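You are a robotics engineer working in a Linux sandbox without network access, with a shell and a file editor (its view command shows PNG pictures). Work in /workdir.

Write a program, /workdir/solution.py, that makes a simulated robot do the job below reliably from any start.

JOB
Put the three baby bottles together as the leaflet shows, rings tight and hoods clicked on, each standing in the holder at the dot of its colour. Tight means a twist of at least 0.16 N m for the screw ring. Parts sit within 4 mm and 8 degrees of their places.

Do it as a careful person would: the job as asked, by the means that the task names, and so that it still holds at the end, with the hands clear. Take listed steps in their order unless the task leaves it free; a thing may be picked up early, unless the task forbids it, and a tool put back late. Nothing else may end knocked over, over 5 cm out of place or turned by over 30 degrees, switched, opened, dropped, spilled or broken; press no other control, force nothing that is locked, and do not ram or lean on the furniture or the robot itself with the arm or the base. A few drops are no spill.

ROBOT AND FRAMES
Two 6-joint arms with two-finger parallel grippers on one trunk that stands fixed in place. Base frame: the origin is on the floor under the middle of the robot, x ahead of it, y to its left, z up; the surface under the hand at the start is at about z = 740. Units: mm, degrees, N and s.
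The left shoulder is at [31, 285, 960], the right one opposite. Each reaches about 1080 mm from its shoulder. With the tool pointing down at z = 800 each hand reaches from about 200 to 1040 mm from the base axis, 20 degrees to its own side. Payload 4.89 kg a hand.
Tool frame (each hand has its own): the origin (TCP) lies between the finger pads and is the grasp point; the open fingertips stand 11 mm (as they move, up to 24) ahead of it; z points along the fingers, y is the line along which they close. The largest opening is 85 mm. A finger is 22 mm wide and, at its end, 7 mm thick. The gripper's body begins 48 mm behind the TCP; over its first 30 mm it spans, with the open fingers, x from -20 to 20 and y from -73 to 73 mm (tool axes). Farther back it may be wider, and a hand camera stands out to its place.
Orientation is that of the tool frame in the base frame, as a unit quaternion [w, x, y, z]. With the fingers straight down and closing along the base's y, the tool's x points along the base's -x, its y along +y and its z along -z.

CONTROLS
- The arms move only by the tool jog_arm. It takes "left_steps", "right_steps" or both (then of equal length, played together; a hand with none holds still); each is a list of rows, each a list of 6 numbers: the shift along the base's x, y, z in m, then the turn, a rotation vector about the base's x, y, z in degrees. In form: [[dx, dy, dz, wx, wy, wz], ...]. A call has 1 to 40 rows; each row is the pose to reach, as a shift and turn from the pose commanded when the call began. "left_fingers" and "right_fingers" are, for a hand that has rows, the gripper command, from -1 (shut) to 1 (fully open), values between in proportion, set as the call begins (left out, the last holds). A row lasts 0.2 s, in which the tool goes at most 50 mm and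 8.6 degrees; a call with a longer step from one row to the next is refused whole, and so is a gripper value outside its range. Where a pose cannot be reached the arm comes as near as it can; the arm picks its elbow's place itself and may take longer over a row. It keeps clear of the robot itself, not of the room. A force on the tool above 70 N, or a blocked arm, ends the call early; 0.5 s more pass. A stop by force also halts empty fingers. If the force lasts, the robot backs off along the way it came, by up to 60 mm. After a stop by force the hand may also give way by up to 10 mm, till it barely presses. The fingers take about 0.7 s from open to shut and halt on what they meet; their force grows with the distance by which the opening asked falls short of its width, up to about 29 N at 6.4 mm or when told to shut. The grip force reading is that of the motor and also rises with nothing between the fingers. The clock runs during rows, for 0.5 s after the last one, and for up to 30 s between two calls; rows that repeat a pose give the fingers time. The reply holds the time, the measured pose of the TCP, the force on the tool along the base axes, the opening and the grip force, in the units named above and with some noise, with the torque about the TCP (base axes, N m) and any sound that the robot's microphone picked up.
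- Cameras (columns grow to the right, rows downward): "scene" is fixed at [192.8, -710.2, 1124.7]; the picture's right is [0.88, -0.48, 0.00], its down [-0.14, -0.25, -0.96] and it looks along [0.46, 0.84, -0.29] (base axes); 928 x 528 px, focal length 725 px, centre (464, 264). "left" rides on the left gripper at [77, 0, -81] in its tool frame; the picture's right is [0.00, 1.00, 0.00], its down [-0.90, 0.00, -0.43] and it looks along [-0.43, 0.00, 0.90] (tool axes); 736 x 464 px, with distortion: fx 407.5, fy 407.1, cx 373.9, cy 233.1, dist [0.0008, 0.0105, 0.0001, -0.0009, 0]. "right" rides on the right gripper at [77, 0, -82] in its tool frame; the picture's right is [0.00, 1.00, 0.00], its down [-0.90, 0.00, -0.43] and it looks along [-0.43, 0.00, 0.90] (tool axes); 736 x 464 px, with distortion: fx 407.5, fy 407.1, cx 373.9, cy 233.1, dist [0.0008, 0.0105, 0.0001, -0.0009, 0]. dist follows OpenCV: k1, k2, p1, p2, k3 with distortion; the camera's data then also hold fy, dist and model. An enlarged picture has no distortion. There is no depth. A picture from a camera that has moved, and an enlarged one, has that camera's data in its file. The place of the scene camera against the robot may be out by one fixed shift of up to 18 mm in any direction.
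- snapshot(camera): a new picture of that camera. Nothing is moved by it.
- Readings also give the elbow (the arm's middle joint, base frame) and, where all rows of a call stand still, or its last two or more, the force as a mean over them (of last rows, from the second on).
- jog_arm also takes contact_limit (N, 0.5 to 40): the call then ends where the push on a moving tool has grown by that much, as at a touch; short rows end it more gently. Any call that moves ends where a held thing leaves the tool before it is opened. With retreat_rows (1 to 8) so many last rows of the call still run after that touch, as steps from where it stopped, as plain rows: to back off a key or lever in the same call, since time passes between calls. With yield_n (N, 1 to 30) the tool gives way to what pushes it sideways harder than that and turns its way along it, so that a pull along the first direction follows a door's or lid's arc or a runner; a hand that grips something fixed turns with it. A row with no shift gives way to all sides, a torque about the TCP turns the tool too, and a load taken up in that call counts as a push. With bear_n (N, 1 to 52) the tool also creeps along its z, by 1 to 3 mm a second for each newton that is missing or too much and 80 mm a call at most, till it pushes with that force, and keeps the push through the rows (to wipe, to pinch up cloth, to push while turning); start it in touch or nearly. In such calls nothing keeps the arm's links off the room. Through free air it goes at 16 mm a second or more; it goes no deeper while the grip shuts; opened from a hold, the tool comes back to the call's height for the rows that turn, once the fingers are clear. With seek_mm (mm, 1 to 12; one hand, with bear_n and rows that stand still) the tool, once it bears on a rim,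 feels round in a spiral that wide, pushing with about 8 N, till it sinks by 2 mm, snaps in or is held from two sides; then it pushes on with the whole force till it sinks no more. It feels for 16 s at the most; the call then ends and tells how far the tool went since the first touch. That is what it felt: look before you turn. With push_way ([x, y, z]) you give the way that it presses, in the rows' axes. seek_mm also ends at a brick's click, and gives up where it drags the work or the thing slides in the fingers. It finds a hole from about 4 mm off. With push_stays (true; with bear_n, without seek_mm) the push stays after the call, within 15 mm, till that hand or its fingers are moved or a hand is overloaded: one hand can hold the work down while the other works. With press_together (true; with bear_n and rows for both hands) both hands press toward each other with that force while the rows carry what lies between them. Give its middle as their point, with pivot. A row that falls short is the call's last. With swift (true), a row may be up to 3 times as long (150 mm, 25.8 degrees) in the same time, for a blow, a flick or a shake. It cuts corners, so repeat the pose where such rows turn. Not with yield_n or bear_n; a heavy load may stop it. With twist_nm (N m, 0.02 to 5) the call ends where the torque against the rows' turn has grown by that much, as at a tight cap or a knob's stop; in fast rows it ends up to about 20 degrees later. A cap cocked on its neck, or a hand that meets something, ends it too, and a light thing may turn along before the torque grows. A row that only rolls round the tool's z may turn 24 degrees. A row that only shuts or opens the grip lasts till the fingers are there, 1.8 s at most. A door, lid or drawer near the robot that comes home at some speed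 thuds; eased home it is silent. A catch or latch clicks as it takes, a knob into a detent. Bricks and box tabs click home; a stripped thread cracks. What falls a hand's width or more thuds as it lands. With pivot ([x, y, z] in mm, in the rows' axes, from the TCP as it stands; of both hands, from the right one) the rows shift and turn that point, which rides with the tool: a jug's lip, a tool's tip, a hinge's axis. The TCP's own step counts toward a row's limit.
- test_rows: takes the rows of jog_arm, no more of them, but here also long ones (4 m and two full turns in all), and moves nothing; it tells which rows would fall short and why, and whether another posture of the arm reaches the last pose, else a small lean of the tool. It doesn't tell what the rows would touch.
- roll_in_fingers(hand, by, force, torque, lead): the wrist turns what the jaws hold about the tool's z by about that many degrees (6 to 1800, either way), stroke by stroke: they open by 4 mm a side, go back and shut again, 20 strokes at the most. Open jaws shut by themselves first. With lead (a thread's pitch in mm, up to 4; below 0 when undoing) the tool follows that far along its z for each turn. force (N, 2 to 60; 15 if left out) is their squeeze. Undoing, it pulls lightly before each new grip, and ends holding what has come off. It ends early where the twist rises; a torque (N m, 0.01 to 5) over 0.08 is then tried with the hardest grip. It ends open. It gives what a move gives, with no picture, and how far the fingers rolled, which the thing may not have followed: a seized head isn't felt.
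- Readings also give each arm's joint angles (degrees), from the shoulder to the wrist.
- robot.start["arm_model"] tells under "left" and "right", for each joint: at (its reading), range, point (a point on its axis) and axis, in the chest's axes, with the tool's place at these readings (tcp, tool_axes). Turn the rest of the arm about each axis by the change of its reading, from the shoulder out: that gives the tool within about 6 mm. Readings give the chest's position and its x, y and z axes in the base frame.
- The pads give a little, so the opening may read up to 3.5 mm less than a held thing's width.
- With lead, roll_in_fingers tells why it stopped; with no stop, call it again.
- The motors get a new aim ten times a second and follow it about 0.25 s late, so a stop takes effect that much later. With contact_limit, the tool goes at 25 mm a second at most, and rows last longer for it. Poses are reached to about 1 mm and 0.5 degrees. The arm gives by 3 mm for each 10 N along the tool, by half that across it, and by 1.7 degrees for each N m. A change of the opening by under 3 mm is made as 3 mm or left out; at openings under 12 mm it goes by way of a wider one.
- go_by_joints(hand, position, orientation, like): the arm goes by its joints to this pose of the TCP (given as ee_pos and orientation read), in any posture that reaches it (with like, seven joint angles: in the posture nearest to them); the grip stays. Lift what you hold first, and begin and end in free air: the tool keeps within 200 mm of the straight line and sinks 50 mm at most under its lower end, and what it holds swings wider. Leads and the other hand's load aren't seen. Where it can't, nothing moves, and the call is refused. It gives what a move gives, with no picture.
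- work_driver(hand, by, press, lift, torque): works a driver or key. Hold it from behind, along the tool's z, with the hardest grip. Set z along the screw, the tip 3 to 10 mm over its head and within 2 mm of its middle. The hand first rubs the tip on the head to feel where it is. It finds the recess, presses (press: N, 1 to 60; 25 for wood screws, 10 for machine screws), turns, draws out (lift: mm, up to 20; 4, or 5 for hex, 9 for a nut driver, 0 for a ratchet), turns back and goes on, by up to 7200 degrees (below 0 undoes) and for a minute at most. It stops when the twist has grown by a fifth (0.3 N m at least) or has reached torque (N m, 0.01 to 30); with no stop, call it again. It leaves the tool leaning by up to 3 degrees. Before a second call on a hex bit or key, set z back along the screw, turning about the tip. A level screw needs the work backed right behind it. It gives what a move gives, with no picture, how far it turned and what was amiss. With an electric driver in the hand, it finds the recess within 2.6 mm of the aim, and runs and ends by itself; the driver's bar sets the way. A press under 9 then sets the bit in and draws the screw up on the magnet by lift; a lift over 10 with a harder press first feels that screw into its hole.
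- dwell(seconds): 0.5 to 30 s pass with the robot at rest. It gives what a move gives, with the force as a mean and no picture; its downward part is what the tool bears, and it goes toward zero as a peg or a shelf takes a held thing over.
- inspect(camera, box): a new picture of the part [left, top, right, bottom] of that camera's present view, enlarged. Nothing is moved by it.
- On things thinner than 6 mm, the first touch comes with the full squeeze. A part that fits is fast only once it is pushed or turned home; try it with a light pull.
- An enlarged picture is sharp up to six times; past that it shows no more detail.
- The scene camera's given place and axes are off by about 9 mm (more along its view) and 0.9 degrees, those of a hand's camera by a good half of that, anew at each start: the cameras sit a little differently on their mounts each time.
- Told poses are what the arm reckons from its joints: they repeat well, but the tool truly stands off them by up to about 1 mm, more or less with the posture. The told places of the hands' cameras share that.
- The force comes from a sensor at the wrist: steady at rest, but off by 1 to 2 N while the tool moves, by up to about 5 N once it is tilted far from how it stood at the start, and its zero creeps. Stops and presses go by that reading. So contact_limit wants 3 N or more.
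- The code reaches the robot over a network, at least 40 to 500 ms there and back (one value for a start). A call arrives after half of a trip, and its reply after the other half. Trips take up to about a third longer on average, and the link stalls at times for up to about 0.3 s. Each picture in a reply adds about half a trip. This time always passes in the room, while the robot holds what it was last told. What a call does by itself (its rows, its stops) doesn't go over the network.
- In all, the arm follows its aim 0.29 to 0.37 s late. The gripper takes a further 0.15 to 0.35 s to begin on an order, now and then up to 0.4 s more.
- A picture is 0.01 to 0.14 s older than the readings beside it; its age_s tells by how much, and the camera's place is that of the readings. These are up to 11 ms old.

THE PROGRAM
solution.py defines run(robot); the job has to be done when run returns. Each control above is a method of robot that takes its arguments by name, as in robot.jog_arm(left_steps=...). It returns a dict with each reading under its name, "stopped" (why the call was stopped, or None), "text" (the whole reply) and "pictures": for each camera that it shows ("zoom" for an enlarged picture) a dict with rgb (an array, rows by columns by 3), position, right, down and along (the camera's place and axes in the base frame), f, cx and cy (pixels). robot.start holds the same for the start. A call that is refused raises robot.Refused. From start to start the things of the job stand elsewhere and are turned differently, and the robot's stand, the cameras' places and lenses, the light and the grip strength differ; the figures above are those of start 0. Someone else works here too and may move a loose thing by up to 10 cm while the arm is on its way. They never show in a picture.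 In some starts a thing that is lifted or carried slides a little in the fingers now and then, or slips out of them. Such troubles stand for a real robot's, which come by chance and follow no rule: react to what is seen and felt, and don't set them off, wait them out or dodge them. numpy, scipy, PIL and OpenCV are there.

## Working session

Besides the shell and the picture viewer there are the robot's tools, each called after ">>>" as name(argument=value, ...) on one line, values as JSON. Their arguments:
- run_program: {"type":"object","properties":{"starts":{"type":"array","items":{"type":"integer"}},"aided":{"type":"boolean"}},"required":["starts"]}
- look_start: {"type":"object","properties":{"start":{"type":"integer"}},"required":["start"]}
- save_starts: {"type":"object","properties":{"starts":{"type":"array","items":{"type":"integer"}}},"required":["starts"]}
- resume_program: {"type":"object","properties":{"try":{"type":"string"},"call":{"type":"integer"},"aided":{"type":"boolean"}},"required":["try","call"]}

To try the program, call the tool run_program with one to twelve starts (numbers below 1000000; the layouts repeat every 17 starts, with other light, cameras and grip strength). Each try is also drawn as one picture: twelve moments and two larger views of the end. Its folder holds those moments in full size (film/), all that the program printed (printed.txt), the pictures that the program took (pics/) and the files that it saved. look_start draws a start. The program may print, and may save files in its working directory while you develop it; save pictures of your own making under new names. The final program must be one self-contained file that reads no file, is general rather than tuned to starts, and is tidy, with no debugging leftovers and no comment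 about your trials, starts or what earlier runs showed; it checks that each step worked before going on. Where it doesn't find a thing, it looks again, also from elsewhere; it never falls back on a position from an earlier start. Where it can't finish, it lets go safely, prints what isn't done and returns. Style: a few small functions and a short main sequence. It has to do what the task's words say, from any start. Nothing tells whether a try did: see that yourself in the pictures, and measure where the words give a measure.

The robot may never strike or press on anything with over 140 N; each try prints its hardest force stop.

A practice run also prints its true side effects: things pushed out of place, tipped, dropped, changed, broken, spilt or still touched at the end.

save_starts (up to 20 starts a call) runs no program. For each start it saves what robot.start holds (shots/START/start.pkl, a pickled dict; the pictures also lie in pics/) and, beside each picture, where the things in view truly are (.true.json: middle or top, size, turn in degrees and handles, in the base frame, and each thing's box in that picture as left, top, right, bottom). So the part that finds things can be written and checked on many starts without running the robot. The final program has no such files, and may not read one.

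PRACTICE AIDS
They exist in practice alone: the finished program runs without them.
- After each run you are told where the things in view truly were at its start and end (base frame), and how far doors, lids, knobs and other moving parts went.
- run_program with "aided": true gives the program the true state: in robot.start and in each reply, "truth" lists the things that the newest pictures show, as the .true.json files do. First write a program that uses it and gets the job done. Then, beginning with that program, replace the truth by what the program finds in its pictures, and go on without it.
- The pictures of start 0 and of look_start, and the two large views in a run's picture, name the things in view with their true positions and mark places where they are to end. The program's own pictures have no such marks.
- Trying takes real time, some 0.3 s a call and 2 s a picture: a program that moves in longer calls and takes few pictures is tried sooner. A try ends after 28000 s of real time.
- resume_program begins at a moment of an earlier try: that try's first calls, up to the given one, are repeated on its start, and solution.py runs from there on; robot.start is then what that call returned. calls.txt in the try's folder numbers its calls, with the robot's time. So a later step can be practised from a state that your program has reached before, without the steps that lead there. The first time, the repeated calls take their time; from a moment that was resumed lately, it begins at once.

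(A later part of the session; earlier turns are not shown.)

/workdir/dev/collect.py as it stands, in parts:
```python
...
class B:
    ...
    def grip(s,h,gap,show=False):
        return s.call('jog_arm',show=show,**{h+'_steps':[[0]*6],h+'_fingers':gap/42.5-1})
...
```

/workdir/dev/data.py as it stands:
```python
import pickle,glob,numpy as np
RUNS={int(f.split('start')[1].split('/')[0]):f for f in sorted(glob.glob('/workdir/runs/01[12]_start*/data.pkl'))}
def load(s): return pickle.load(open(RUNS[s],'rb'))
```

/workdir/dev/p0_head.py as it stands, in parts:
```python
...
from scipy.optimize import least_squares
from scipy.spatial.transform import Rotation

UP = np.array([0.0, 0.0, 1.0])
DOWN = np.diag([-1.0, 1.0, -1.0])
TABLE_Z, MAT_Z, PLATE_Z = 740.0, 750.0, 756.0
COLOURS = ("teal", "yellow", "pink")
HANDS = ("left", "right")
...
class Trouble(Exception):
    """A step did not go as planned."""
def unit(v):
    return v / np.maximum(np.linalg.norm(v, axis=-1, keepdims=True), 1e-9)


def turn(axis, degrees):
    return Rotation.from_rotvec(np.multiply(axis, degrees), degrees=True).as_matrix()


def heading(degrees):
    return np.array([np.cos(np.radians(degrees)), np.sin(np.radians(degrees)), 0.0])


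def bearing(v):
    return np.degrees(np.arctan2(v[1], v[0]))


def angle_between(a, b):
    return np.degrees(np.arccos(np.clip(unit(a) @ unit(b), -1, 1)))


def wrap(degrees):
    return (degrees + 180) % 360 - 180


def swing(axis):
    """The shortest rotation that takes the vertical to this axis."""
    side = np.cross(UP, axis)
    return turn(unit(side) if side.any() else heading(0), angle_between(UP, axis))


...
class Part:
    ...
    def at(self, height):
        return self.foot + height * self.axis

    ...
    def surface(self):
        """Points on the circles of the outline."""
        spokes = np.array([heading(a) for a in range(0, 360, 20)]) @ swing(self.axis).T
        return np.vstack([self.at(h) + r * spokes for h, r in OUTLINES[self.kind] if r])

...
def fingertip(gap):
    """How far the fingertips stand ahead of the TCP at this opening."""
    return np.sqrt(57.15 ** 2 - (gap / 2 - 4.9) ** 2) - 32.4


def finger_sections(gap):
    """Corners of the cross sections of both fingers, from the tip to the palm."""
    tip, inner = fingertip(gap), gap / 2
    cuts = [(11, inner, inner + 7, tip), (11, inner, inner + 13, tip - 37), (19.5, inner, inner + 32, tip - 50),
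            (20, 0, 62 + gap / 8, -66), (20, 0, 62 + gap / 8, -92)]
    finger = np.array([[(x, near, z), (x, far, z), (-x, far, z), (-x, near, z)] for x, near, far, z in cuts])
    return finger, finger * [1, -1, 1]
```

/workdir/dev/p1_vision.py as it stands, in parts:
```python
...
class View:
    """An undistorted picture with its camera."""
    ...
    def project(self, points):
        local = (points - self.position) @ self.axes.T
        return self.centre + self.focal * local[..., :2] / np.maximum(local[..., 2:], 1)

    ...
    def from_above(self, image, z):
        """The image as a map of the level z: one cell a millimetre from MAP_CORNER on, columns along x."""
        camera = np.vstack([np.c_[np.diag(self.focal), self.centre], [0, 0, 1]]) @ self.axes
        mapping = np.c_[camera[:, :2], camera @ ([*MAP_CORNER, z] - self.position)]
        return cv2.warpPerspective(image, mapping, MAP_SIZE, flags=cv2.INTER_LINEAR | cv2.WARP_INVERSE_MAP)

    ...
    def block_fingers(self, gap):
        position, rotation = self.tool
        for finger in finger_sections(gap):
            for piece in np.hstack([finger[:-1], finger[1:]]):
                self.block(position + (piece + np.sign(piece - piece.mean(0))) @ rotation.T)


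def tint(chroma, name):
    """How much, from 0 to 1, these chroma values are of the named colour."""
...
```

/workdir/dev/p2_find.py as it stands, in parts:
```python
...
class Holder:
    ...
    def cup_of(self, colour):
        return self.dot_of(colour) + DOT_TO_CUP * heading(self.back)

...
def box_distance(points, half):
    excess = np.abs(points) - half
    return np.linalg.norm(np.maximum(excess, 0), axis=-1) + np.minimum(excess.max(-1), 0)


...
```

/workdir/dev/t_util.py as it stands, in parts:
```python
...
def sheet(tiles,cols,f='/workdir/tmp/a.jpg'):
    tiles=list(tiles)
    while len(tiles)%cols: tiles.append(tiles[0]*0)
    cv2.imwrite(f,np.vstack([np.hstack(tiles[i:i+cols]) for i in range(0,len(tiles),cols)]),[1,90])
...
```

View /workdir/tmp/a.jpg

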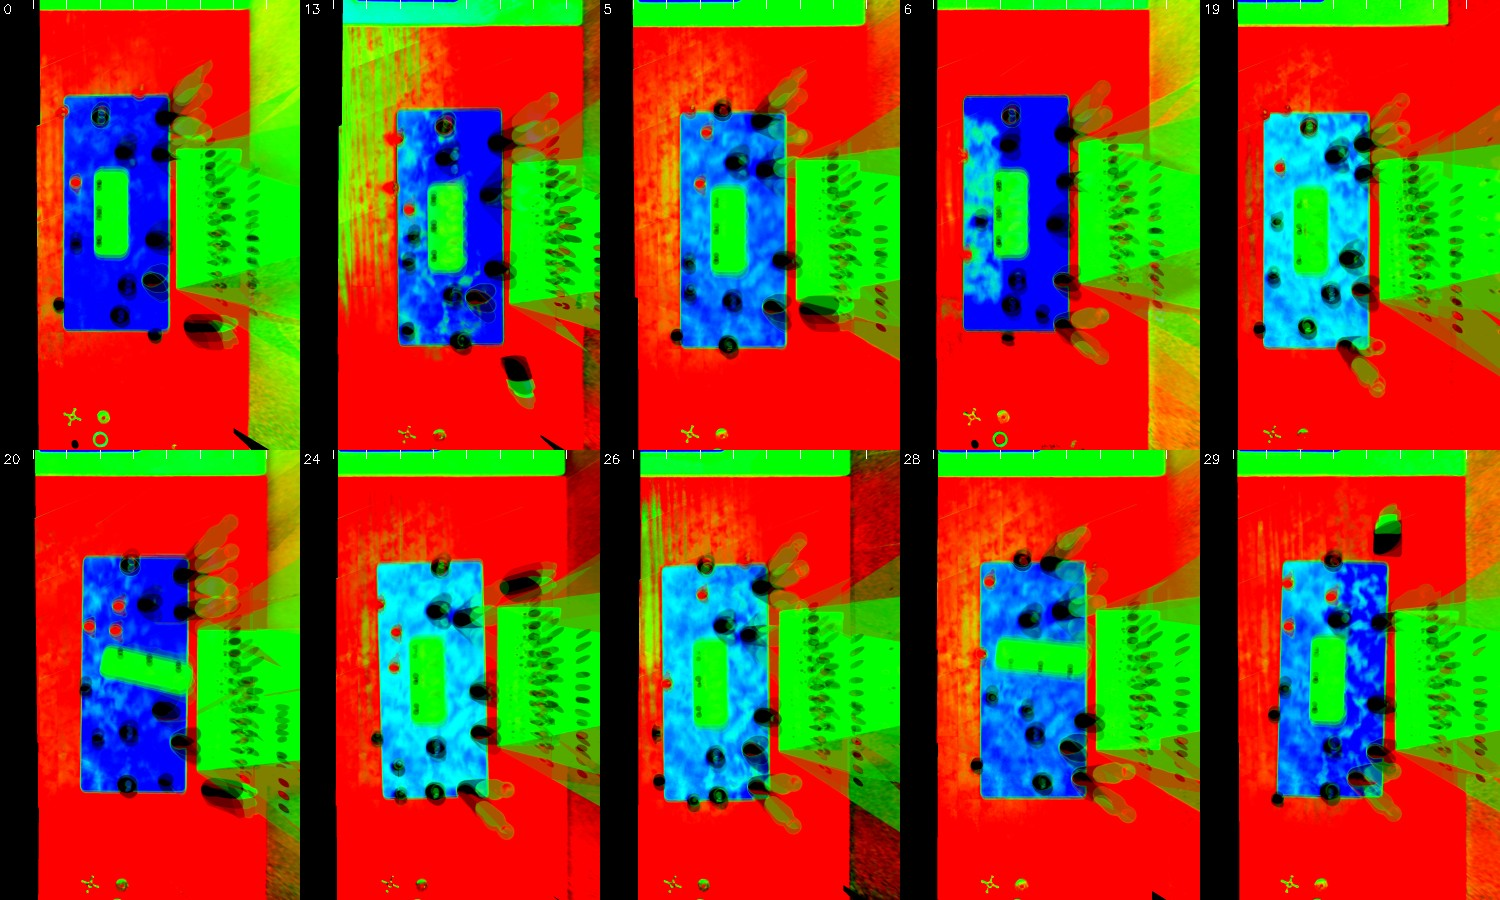

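```bash
cd /workdir; cat > dev/p3_room.py <<'E'


# ---------------------------------------------------------------- the room

LEAFLET_WIDTH, LEAFLET_HEIGHT, LEAFLET_DEPTH, LEAFLET_LEAN = 420, 265, 205, 30
# The order of the leaflet's steps, and how high each part's foot sits in the finished bottle.
SEATS = {"bottle": 756.0, "vent": 852.0, "teat": 868.0, "ring": 856.0, "hood": 865.0}
OWN_COLOUR = {"vent": "purple", "teat": "tan"}


def table_map(views, colour, z):
    """The mean and the greatest amount of a colour that the pictures show at each cell of the level z."""
    seen = np.array([view.from_above(view.open, z) for view in views])
    amounts = seen * [view.from_above(tint(view.chroma, colour).astype(np.float32), z) for view in views]
    return (amounts.sum(0) / np.maximum(seen.sum(0), 1)).astype(np.float32), amounts.max(0)


def find_mat(views):
    """Middle, turn and half size of the blue mat."""
    blue = cv2.morphologyEx((table_map(views, "blue", MAT_Z)[0] > 0.45).astype(np.uint8), cv2.MORPH_OPEN, np.ones((9, 9)))
    outlines = cv2.findContours(blue, cv2.RETR_EXTERNAL, cv2.CHAIN_APPROX_SIMPLE)[0]
    if not outlines:
        return None
    middle, size, angle = cv2.minAreaRect(max(outlines, key=cv2.contourArea))
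    return np.r_[MAP_CORNER + middle, TABLE_Z], turn(UP, angle), np.r_[np.array(size) / 2 - 2, MAT_Z - TABLE_Z]


def find_leaflet(views):
    """Middle and turn of the edge on which the leaflet stands."""
    white, best = table_map(views, "white", TABLE_Z)[0], (0.5, None)
    cells = np.dstack(np.meshgrid(np.arange(-70, 71), np.arange(-250, 251)))
    for angle in np.arange(-12, 12.1, 0.75):
        depth, side = cells @ heading(angle)[:2], abs(cells @ heading(angle + 90)[:2]) - LEAFLET_WIDTH / 2
        strip, front = (abs(depth - 6) < 5) & (side < 25), (abs(depth + 6) < 5) & (side < 0)
        pattern = (strip * -np.sign(side) - front) / front.sum()
        _, match, _, corner = cv2.minMaxLoc(cv2.matchTemplate(white, pattern.astype(np.float32), cv2.TM_CCORR))
        if match > best[0]:
            best = match, (np.r_[MAP_CORNER + corner + (70, 250), TABLE_Z], turn(UP, angle))
    return best[1]


class Room:
    """What is known of the table and the things on it."""

    def __init__(self):
        self.holder = self.mat = self.leaflet = self.bare = None
        self.loose = []
        self.built = {colour: [] for colour in COLOURS}

    def map_out(self, views):
        self.mat, self.leaflet = find_mat(views), find_leaflet(views)
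        if self.mat is None or self.leaflet is None:
            raise Trouble("the mat or the leaflet is not in the pictures")
        wood = (table_map(views, "wood", TABLE_Z)[1] > 0.5).astype(np.uint8)
        self.bare = cv2.distanceTransform(cv2.morphologyEx(wood, cv2.MORPH_CLOSE, np.ones((5, 5))), cv2.DIST_L2, 3)

    def seat(self, kind, colour):
        """A part where it belongs in the bottle of this colour."""
        return Part(kind, OWN_COLOUR.get(kind, colour), self.holder.cup_of(colour) + UP * (SEATS[kind] - PLATE_Z))

    def fitted(self):
        return [self.seat(kind, colour) for colour, kinds in self.built.items() for kind in kinds]

    def missing(self):
        return [(kind, OWN_COLOUR.get(kind, colour)) for kind in SEATS for colour in COLOURS
                if kind not in self.built[colour]]

    def off_mat(self, place):
        """How far a place lies outside the mat's edge; below zero on the mat."""
        middle, rotation, half = self.mat
        return box_distance(((place - middle) @ rotation)[..., :2], half[:2])

    def distance(self, points, without=()):
        """Distance of points from everything but the given parts. The table may be neared 2.5 mm more."""
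        gaps = [points[:, 2] - TABLE_Z + 2.5]
        if self.holder:
            gaps.append(self.holder.distance(points))
        if self.mat and self.leaflet:
            middle, rotation, half = self.mat
            gaps.append(box_distance((points - middle) @ rotation, half) + 2.5)
            foot, rotation = self.leaflet
            depth, side, height = ((points - foot) @ rotation).T
            front = np.c_[-depth, height] @ heading(LEAFLET_LEAN)[:2]
            gaps.append(np.max([front, abs(side) - LEAFLET_WIDTH / 2, height - LEAFLET_HEIGHT], axis=0))
            wall = foot[0] + LEAFLET_DEPTH - points[:, 0]
            gaps += [wall, np.maximum(wall - 65, abs(points[:, 2] - 1210) - 20)]
        low, high = points.min(0) - 130, points.max(0) + 130
        gaps += [part.distance(points) for part in self.loose + self.fitted()
                 if part not in without and (part.foot > low).all() and (part.foot < high).all()]
        return np.min(gaps, axis=0)

    def free_spots(self, part, radius):
        """Flat places with room for a part, the roomiest and most central first."""
        middle, rotation, half = self.mat
        grid = np.array(list(itertools.product(*(np.arange(-h - 160, h + 160, 20) for h in half[:2]), [0])))
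        places = middle + grid @ rotation.T
        places = places[(places[:, :2] > MAP_CORNER + 80).all(1) & (places[:, :2] < MAP_CORNER + MAP_SIZE).all(1)]
        outside, (column, row) = self.off_mat(places), (places[:, :2] - MAP_CORNER).astype(int).T
        places[outside < 0, 2] = MAT_Z
        room = self.side_room(places, part)
        flat = (outside < -radius - 4) | (self.bare[row, column] > radius + 25)
        merit = np.minimum(room - radius, 55) - 0.05 * np.linalg.norm(places - middle, axis=1) - 12 * (outside > 0)
        spots = []
        for index in np.argsort(-merit):
            if flat[index] and room[index] > radius + 18 and all(np.linalg.norm(places[index] - s) > 50 for s in spots):
                spots.append(places[index])
        return spots

    def side_room(self, places, without):
        """Distance along the table from each place to the nearest thing."""
        rooms = [self.holder.distance(places), ((self.leaflet[0] - places) @ self.leaflet[1])[:, 0]]
        for part in self.loose:
            if part is not without:
                rooms.append(cdist(places[:, :2], part.surface()[:, :2]).min(1) - part.radius * (part.distance(places) < 12))
        return np.min(rooms, axis=0)
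E
cat > dev/p4_plan.py <<'E'


# ---------------------------------------------------------------- the arms' reach and shape

SHOULDERS = {"left": np.array([60.0, 420.0, 960.0]), "right": np.array([60.0, -420.0, 960.0])}
UPPER_ARM, FOREARM, WRIST_ASIDE, WRIST_LINK, WRIST_TO_TCP = 425, 392, 134, 100, 242
CAMERA, CAMERA_PITCH = np.array([77.0, 0.0, -81.0]), 25.5


class Pose(namedtuple("Pose", "position rotation")):
    def shifted(self, shift):
        return Pose(self.position + shift, self.rotation)

    def backed(self, distance):
        return self.shifted(-distance * self.rotation[:, 2])

    def turned(self, rotation, about):
        return Pose(about + rotation @ (self.position - about), rotation @ self.rotation)

    def carry(self, part):
        """From the tool's frame to the base frame."""
        return part.moved(self.position, self.rotation)

    def take(self, part):
        """From the base frame to the tool's frame."""
        return part.moved(-self.position, self.rotation.T, self.position)


def posture(hand, pose):
    """Balls (middles, radii) round the wrist and forearm and how strained the arm is; None if out of reach."""
    shoulder, inward, along = SHOULDERS[hand], -np.sign(SHOULDERS[hand][1]), pose.rotation[:, 2]
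    wrist = pose.position - WRIST_TO_TCP * along
    span = np.linalg.norm((wrist - shoulder)[:2])
    if span < 230:
        return None
    out = heading(bearing(wrist - shoulder) - inward * np.degrees(np.arcsin(WRIST_ASIDE / span)))
    aside = np.cross(UP, out)
    pitch, roll = np.arctan2(along @ out, -along[2]), np.degrees(np.arcsin(along @ aside))
    link = np.cos(pitch) * out + np.sin(pitch) * UP
    twist = angle_between(-pose.rotation[:, 0], link)
    knuckle = wrist - WRIST_LINK * link
    end = knuckle - inward * WRIST_ASIDE * aside
    reach = np.linalg.norm(end - shoulder)
    if not 200 < reach < 800 or abs(roll) > 68 or twist > 166 or not -55 < np.degrees(pitch) < 85:
        return None
    bend = np.arccos((reach ** 2 + UPPER_ARM ** 2 - FOREARM ** 2) / (2 * reach * UPPER_ARM))
    elbow = shoulder + UPPER_ARM * turn(aside, -np.degrees(bend)) @ unit(end - shoulder)
    middles = np.vstack([np.linspace(elbow, end, 7), (end + knuckle) / 2, knuckle, wrist - 50 * link, wrist,
                         wrist + 55 * along])
    strain = angle_between(along, -UP) / 6 + twist / 25 + max(0, reach - 740) / 8 + max(0, abs(roll) - 50) / 3
    return middles, np.array([55, 50, 50, 50, 50, 50, 56, 50, 56, 45, 56, 48]), strain


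@lru_cache(None)
def gripper_shape(gap):
    """Points on the fingers and cameras and balls round the body, in the tool's axes."""
    points = []
    for finger in finger_sections(gap):
        for near, far in zip(finger, finger[1:]):
            for cut in np.linspace(near, far, int((near - far)[0, 2] / 10) + 1, endpoint=False):
                points += [cut, (cut + np.roll(cut, 1, axis=0)) / 2]
    for xs, ys, zs in (((45, 70, 98), (-24, 0, 24), (-112, -95, -77)), ((-56, -35), (-24, 0, 24), (-122, -100, -79))):
        points.append(list(itertools.product(xs, ys, zs)))
    points = np.vstack(points + [[(0, 0, -48), (20, 0, -48), (-20, 0, -48)]])
    return np.vstack([points, np.outer([-105, -130, -155], UP)]), np.r_[np.zeros(len(points)), 42, 44, 44]


def arm_shape(hand, poses, gap, held=None):
    """Balls round the arm, the hand and what it holds, at all of the poses; None if one is out of reach."""
    points, radii = gripper_shape(round(gap))
    if held:
        points = np.vstack([points, held.surface()[::2]])
        radii = np.r_[radii, np.zeros(len(points) - len(radii))]
    balls = []
    for pose in poses:
        arm = posture(hand, pose)
        if arm is None:
            return None
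        balls += [np.c_[pose.position + points @ pose.rotation.T, radii], np.c_[arm[0], arm[1]]]
    return np.vstack(balls)


def apart(balls, others):
    """The least distance between two sets of balls."""
    near = ((balls[:, :3] > others[:, :3].min(0) - 150) & (balls[:, :3] < others[:, :3].max(0) + 150)).all(1)
    return (cdist(balls[near, :3], others[:, :3]) - balls[near, 3:] - others[:, 3]).min(initial=50)


def clearance(room, hand, poses, gap, held=None, without=(), others=None):
    """How far the arm stays from the room's things, and from other balls, at all of the poses."""
    balls = arm_shape(hand, poses, gap, held)
    if balls is None:
        return -np.inf
    gap = (room.distance(balls[:, :3], without) - balls[:, 3]).min()
    return gap if others is None or gap < 0 else min(gap, apart(balls, others))


def between(hand, start, goal, step=40.0, turn_step=7.0):
    """Poses on a straight line, turning the way round that keeps the wrist off its stop."""
    ends = []
    for position, rotation in (start, goal):
        lean, out = swing(-rotation[:, 2]), bearing(position - SHOULDERS[hand])
        out += np.sign(SHOULDERS[hand][1]) * 12
        twist = out + wrap(bearing(lean.T @ -rotation[:, 0]) - out)
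        ends.append(np.r_[position, Rotation.from_matrix(lean).as_rotvec(degrees=True), twist])
    if angle_between(start.rotation[:, 0], goal.rotation[:, 0]) < 15:
        ends[1][6] = ends[0][6] + wrap(ends[1][6] - ends[0][6])
    change = ends[1] - ends[0]
    count = max(np.linalg.norm(change[:3]) / step, (np.linalg.norm(change[3:6]) + abs(change[6])) / turn_step)
    return [Pose(x[:3], turn(x[3:6], 1) @ turn(UP, x[6]) @ DOWN) for x in np.linspace(*ends, int(count) + 2)[1:]]


def look_pose(target, azimuth, slant, distance, pitch=CAMERA_PITCH):
    """The camera stands in this azimuth from the target and sees it at this pitch from the tool's axis."""
    rotation = turn(UP, azimuth + 180) @ turn(heading(90), pitch - slant) @ DOWN
    eye = target + distance * turn(heading(azimuth + 90), slant) @ UP
    return Pose(eye - rotation @ CAMERA, rotation)


# ---------------------------------------------------------------- grasps

# A grip meets the part's axis at a height, that deep behind the fingertips, leaning from the axis.
Grip = namedtuple("Grip", "height depth lean width")
Grasp = namedtuple("Grasp", "hand grip pose opening merit")
TOP_GRIPS = {"bottle": Grip(74, 12, 0, 49), "vent": Grip(15, 4.5, 0, 34), "teat": Grip(8, 4, 0, 25),
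             "ring": Grip(6, 3.8, 0, 50), "hood": Grip(11, 6, 0, 50)}
SIDE_GRIPS = {"bottle": [(72, 12, 49), (38, 12, 52), (103, 7, 33)], "vent": [(15, 4, 34)], "teat": [(9.5, 3, 25)],
              "ring": [(9, 3, 50)], "hood": [(14, 6, 50)]}
STAND_OFF = 95


def grips(kind):
    leans = [side * lean for lean in (20, 35, 50, 70, 90, 115, 135) for side in (1, -1)]
    return [TOP_GRIPS[kind]] + [Grip(h, depth, lean, width) for h, depth, width in SIDE_GRIPS[kind] for lean in leans]


def grasp_pose(part, grip, roll):
    rotation = swing(part.axis) @ turn(UP, bearing(part.axis) + roll) @ turn(heading(90), grip.lean) @ DOWN
    return Pose(part.at(grip.height) + (grip.depth - fingertip(grip.width)) * rotation[:, 2], rotation)


def best_grasp(room, hand, part, grip, without=(), rolls=range(0, 360, 15)):
    """The easiest and roomiest way round the part's axis for this hand to take it, or leave it, with this grip."""
    poses = [grasp_pose(part, grip, roll) for roll in rolls]
    arms = [(posture(hand, pose), pose) for pose in poses if pose.rotation[2, 2] < -0.35]
    best = None
    for strain, pose in sorted(((arm[2], pose) for arm, pose in arms if arm), key=lambda x: x[0]):
        if best and best.merit > 12 - strain:
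            break
        if clearance(room, hand, [pose], grip.width, without=(part, *without)) < 3:
            continue
        way_in = [pose.backed(back) for back in (0, 15, 35, 60, STAND_OFF)]
        for spare in (18, 9):
            opening = grip.width + spare
            room_left = clearance(room, hand, way_in, opening, without=(part, *without))
            merit = min(room_left, 12) - strain - (18 - spare) / 2
            shape = arm_shape(hand, way_in[:2], opening) if room_left > 3 else None
            if shape is not None and (part.distance(shape[:, :3]) - shape[:, 3]).min() > 1.4:
                best = Grasp(hand, grip, pose, opening, merit) if not best or merit > best.merit else best
                break
    return best


def seat_grasp(room, hand, kind, colour):
    """How this hand would hold a part on its seat, with the camera over the dots."""
    rolls = [room.holder.back + offset for offset in (0, 20, -20, 40, -40)]
    for roll in rolls:
        grasp = best_grasp(room, hand, room.seat(kind, colour), TOP_GRIPS[kind], rolls=[roll])
        if grasp and posture(hand, grasp.pose.backed(hover_height(kind))):
            return grasp
    return None


def hover_height(kind):
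    return 150 if kind == "bottle" else STAND_OFF


def plan_fitting(room, part, colour):
    """The grasps with which one hand takes a standing part and leaves it on its seat."""
    plans = [(best_grasp(room, hand, part, TOP_GRIPS[part.kind]), seat_grasp(room, hand, part.kind, colour))
             for hand in HANDS if part.tilt < 1]
    return max((plan for plan in plans if all(plan)), key=lambda plan: plan[0].merit + plan[1].merit, default=None)


def resting(part, spot, axis):
    """The part with this axis, its middle over the spot and its lowest point on it."""
    moved = replace(part, foot=spot - axis * part.height / 2, axis=axis)
    return moved.moved(UP * (spot[2] - moved.surface()[:, 2].min()))


def plan_move(room, part, suits, without=(), may_lie=True):
    """How to stand a part up at a free spot that suits, or else to lay it so that this can be done next.

    Gives the grasp that takes it, the one that leaves it, and the part as it is left.
    """
    without = (part, *without)
    takes = [best_grasp(room, hand, part, grip, without) for hand in HANDS for grip in grips(part.kind)]
    takes = sorted(filter(None, takes), key=lambda take: -take.merit)
    for tilt in (0, 55, 90) if may_lie else (0,):
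        usable = [take for take in takes if abs(abs(take.grip.lean) - tilt) < 69]
        if not usable or (tilt == 55 and part.tilt < 120):
            continue
        axes = [turn(heading(a), tilt) @ UP for a in range(0, 360, 45 if tilt else 360)]
        spots = room.free_spots(without[-1], part.size if tilt else part.radius)[:4 if tilt else 14]
        for targets in ([resting(part, spot, axis) for axis in axes] for spot in spots):
            if tilt == 0 and not suits(targets[0]):
                continue
            plans = [(take, best_grasp(room, take.hand, target, take.grip, without), target)
                     for target in targets for take in usable[:8 if tilt == 0 else 3]]
            for plan in sorted((p for p in plans if p[1]), key=lambda p: -p[0].merit - p[1].merit)[:6]:
                if tilt == 0 or part.tilt > 120 or plan_move(room, plan[2], suits, without, may_lie=False):
                    return plan
    return None


HOLD_GRIPS = [Grip(62, 0, -lean, 52) for lean in (65, 60, 70)]
STROKE = 90


def plan_screwing(room, colour, without=()):
    """All ways for one hand to hold a bottle from the side while the other strokes its ring from above."""
    bottle, ring = room.seat("bottle", colour), room.seat("ring", colour)
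    for steady, turner in (HANDS, HANDS[::-1]):
        for side, offset, lean in itertools.product((0, 180), (0, 15, -15, 30, -30), (65, 60)):
            roll = room.holder.back + side + offset
            hold = grasp_pose(bottle, Grip(62, fingertip(52) - 10, -lean, 52), roll)
            way_in = [hold.backed(back) for back in (0, 20, 45, 70, STAND_OFF)]
            room_left = clearance(room, steady, way_in, 68, without=without)
            if room_left < 4:
                continue
            shape = arm_shape(steady, [hold], 52)
            for flip in (0, 180):
                start = grasp_pose(ring, TOP_GRIPS["ring"], roll + flip + STROKE / 2)
                sweep = [start.turned(turn(UP, -a), ring.foot) for a in np.linspace(0, STROKE, 7)]
                if apart(arm_shape(turner, sweep, 62) if all(posture(turner, p) for p in sweep) else shape, shape) > 8 \
                        and posture(turner, start.backed(STAND_OFF)):
                    strain = posture(steady, hold)[2] + posture(turner, sweep[3])[2] + abs(offset) / 6 + (65 - lean) / 2
                    yield Grasp(steady, None, hold, 68, min(room_left, 8) - strain), Grasp(turner, None, start, 62, 0)
E
python3 - <<'E'
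s=open('/workdir/dev/p0_head.py').read()
s=s.replace('from scipy.spatial.transform','from scipy.spatial.distance import cdist\nfrom scipy.spatial.transform')
open('/workdir/dev/p0_head.py','w').write(s)
E
cat > dev/t_room.py <<'E'
exec(open('/workdir/dev/t_util.py').read())
import pickle
cal=pickle.load(open('/workdir/tmp/cal.pkl','rb')); T=[]; out={}
for s in data.RUNS:
    d=data.load(s)
    V=[View(l['pic'],l['pose'],*cal[s,l['hand']]) for l in d['log'] if l['tag']=='survey']
    for v in V: v.block_fingers(85)
    r=Room(); t0=time.time(); r.map_out(V)
    print(s,'%.1fs'%(time.time()-t0),'mat',r.mat[0],'%.1f'%bearing(r.mat[1][:,0]),r.mat[2],'leaf',r.leaflet[0],'%.1f'%bearing(r.leaflet[1][:,0]))
    out[s]=(r.mat,r.leaflet,r.bare.astype(np.float16))
    if s in(5,24,13):
      for v in V[2:5:2]:
        im=np.ascontiguousarray(v.told['rgb'][:,:,::-1]); f,R=r.leaflet
        P=[f+R@[h*np.tan(np.radians(30)),y,h] for y,h in[(-210,0),(210,0),(210,265),(-210,265)]]
        cv2.polylines(im,[v.project(np.array(P)).astype(np.int32)],1,(0,0,255))
        m,R,hf=r.mat; cv2.polylines(im,[v.project(np.array([m+R@(hf*[a,b,1]) for a,b in[(1,1),(1,-1),(-1,-1),(-1,1)]])).astype(np.int32)],1,(0,255,0))
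        im[cv2.Canny(v.open*255,50,100)>0]=(255,255,0); T.append(im)
pickle.dump(out,open('/workdir/tmp/room.pkl','wb')); sheet(T,2)
E
python3 dev/t_room.py
```

```text
0 1.3s mat [644.  90. 740.] 0.0 [152. 347.  10.] leaf [828. 108. 740.] 0.0
13 1.1s mat [743.4  131.41 740.  ] 89.7 [346.17 151.02  10.  ] leaf [414.  37. 740.] 0.0
5 1.1s mat [693.01 139.14 740.  ] 89.9 [346.14 151.68  10.  ] leaf [886. 141. 740.] 0.0
6 1.1s mat [643.27  90.02 740.  ] 0.2 [151.34 346.44  10.  ] leaf [835.  89. 740.] 0.0
19 1.0s mat [643.48 140.95 740.  ] 0.2 [151.63 346.55  10.  ] leaf [837. 144. 740.] 0.0
20 1.1s mat [696.99 123.2  740.  ] 0.7 [152.27 347.81  10.  ] leaf [891. 201. 740.] 0.0
24 1.0s mat [690.92 139.05 740.  ] 88.5 [346.4  151.79  10.  ] leaf [891. 131. 740.] 0.0
26 1.1s mat [641.45 147.88 740.  ] 89.4 [346.24 151.33  10.  ] leaf [836. 146. 740.] 0.0
28 1.6s mat [693.5 140.5 740. ] 0.0 [151.5 346.5  10. ] leaf [887. 142. 740.] 0.0
29 1.5s mat [690.84 137.84 740.  ] 1.5 [151.4  345.94  10.  ] leaf [884. 141. 740.] 0.0
```

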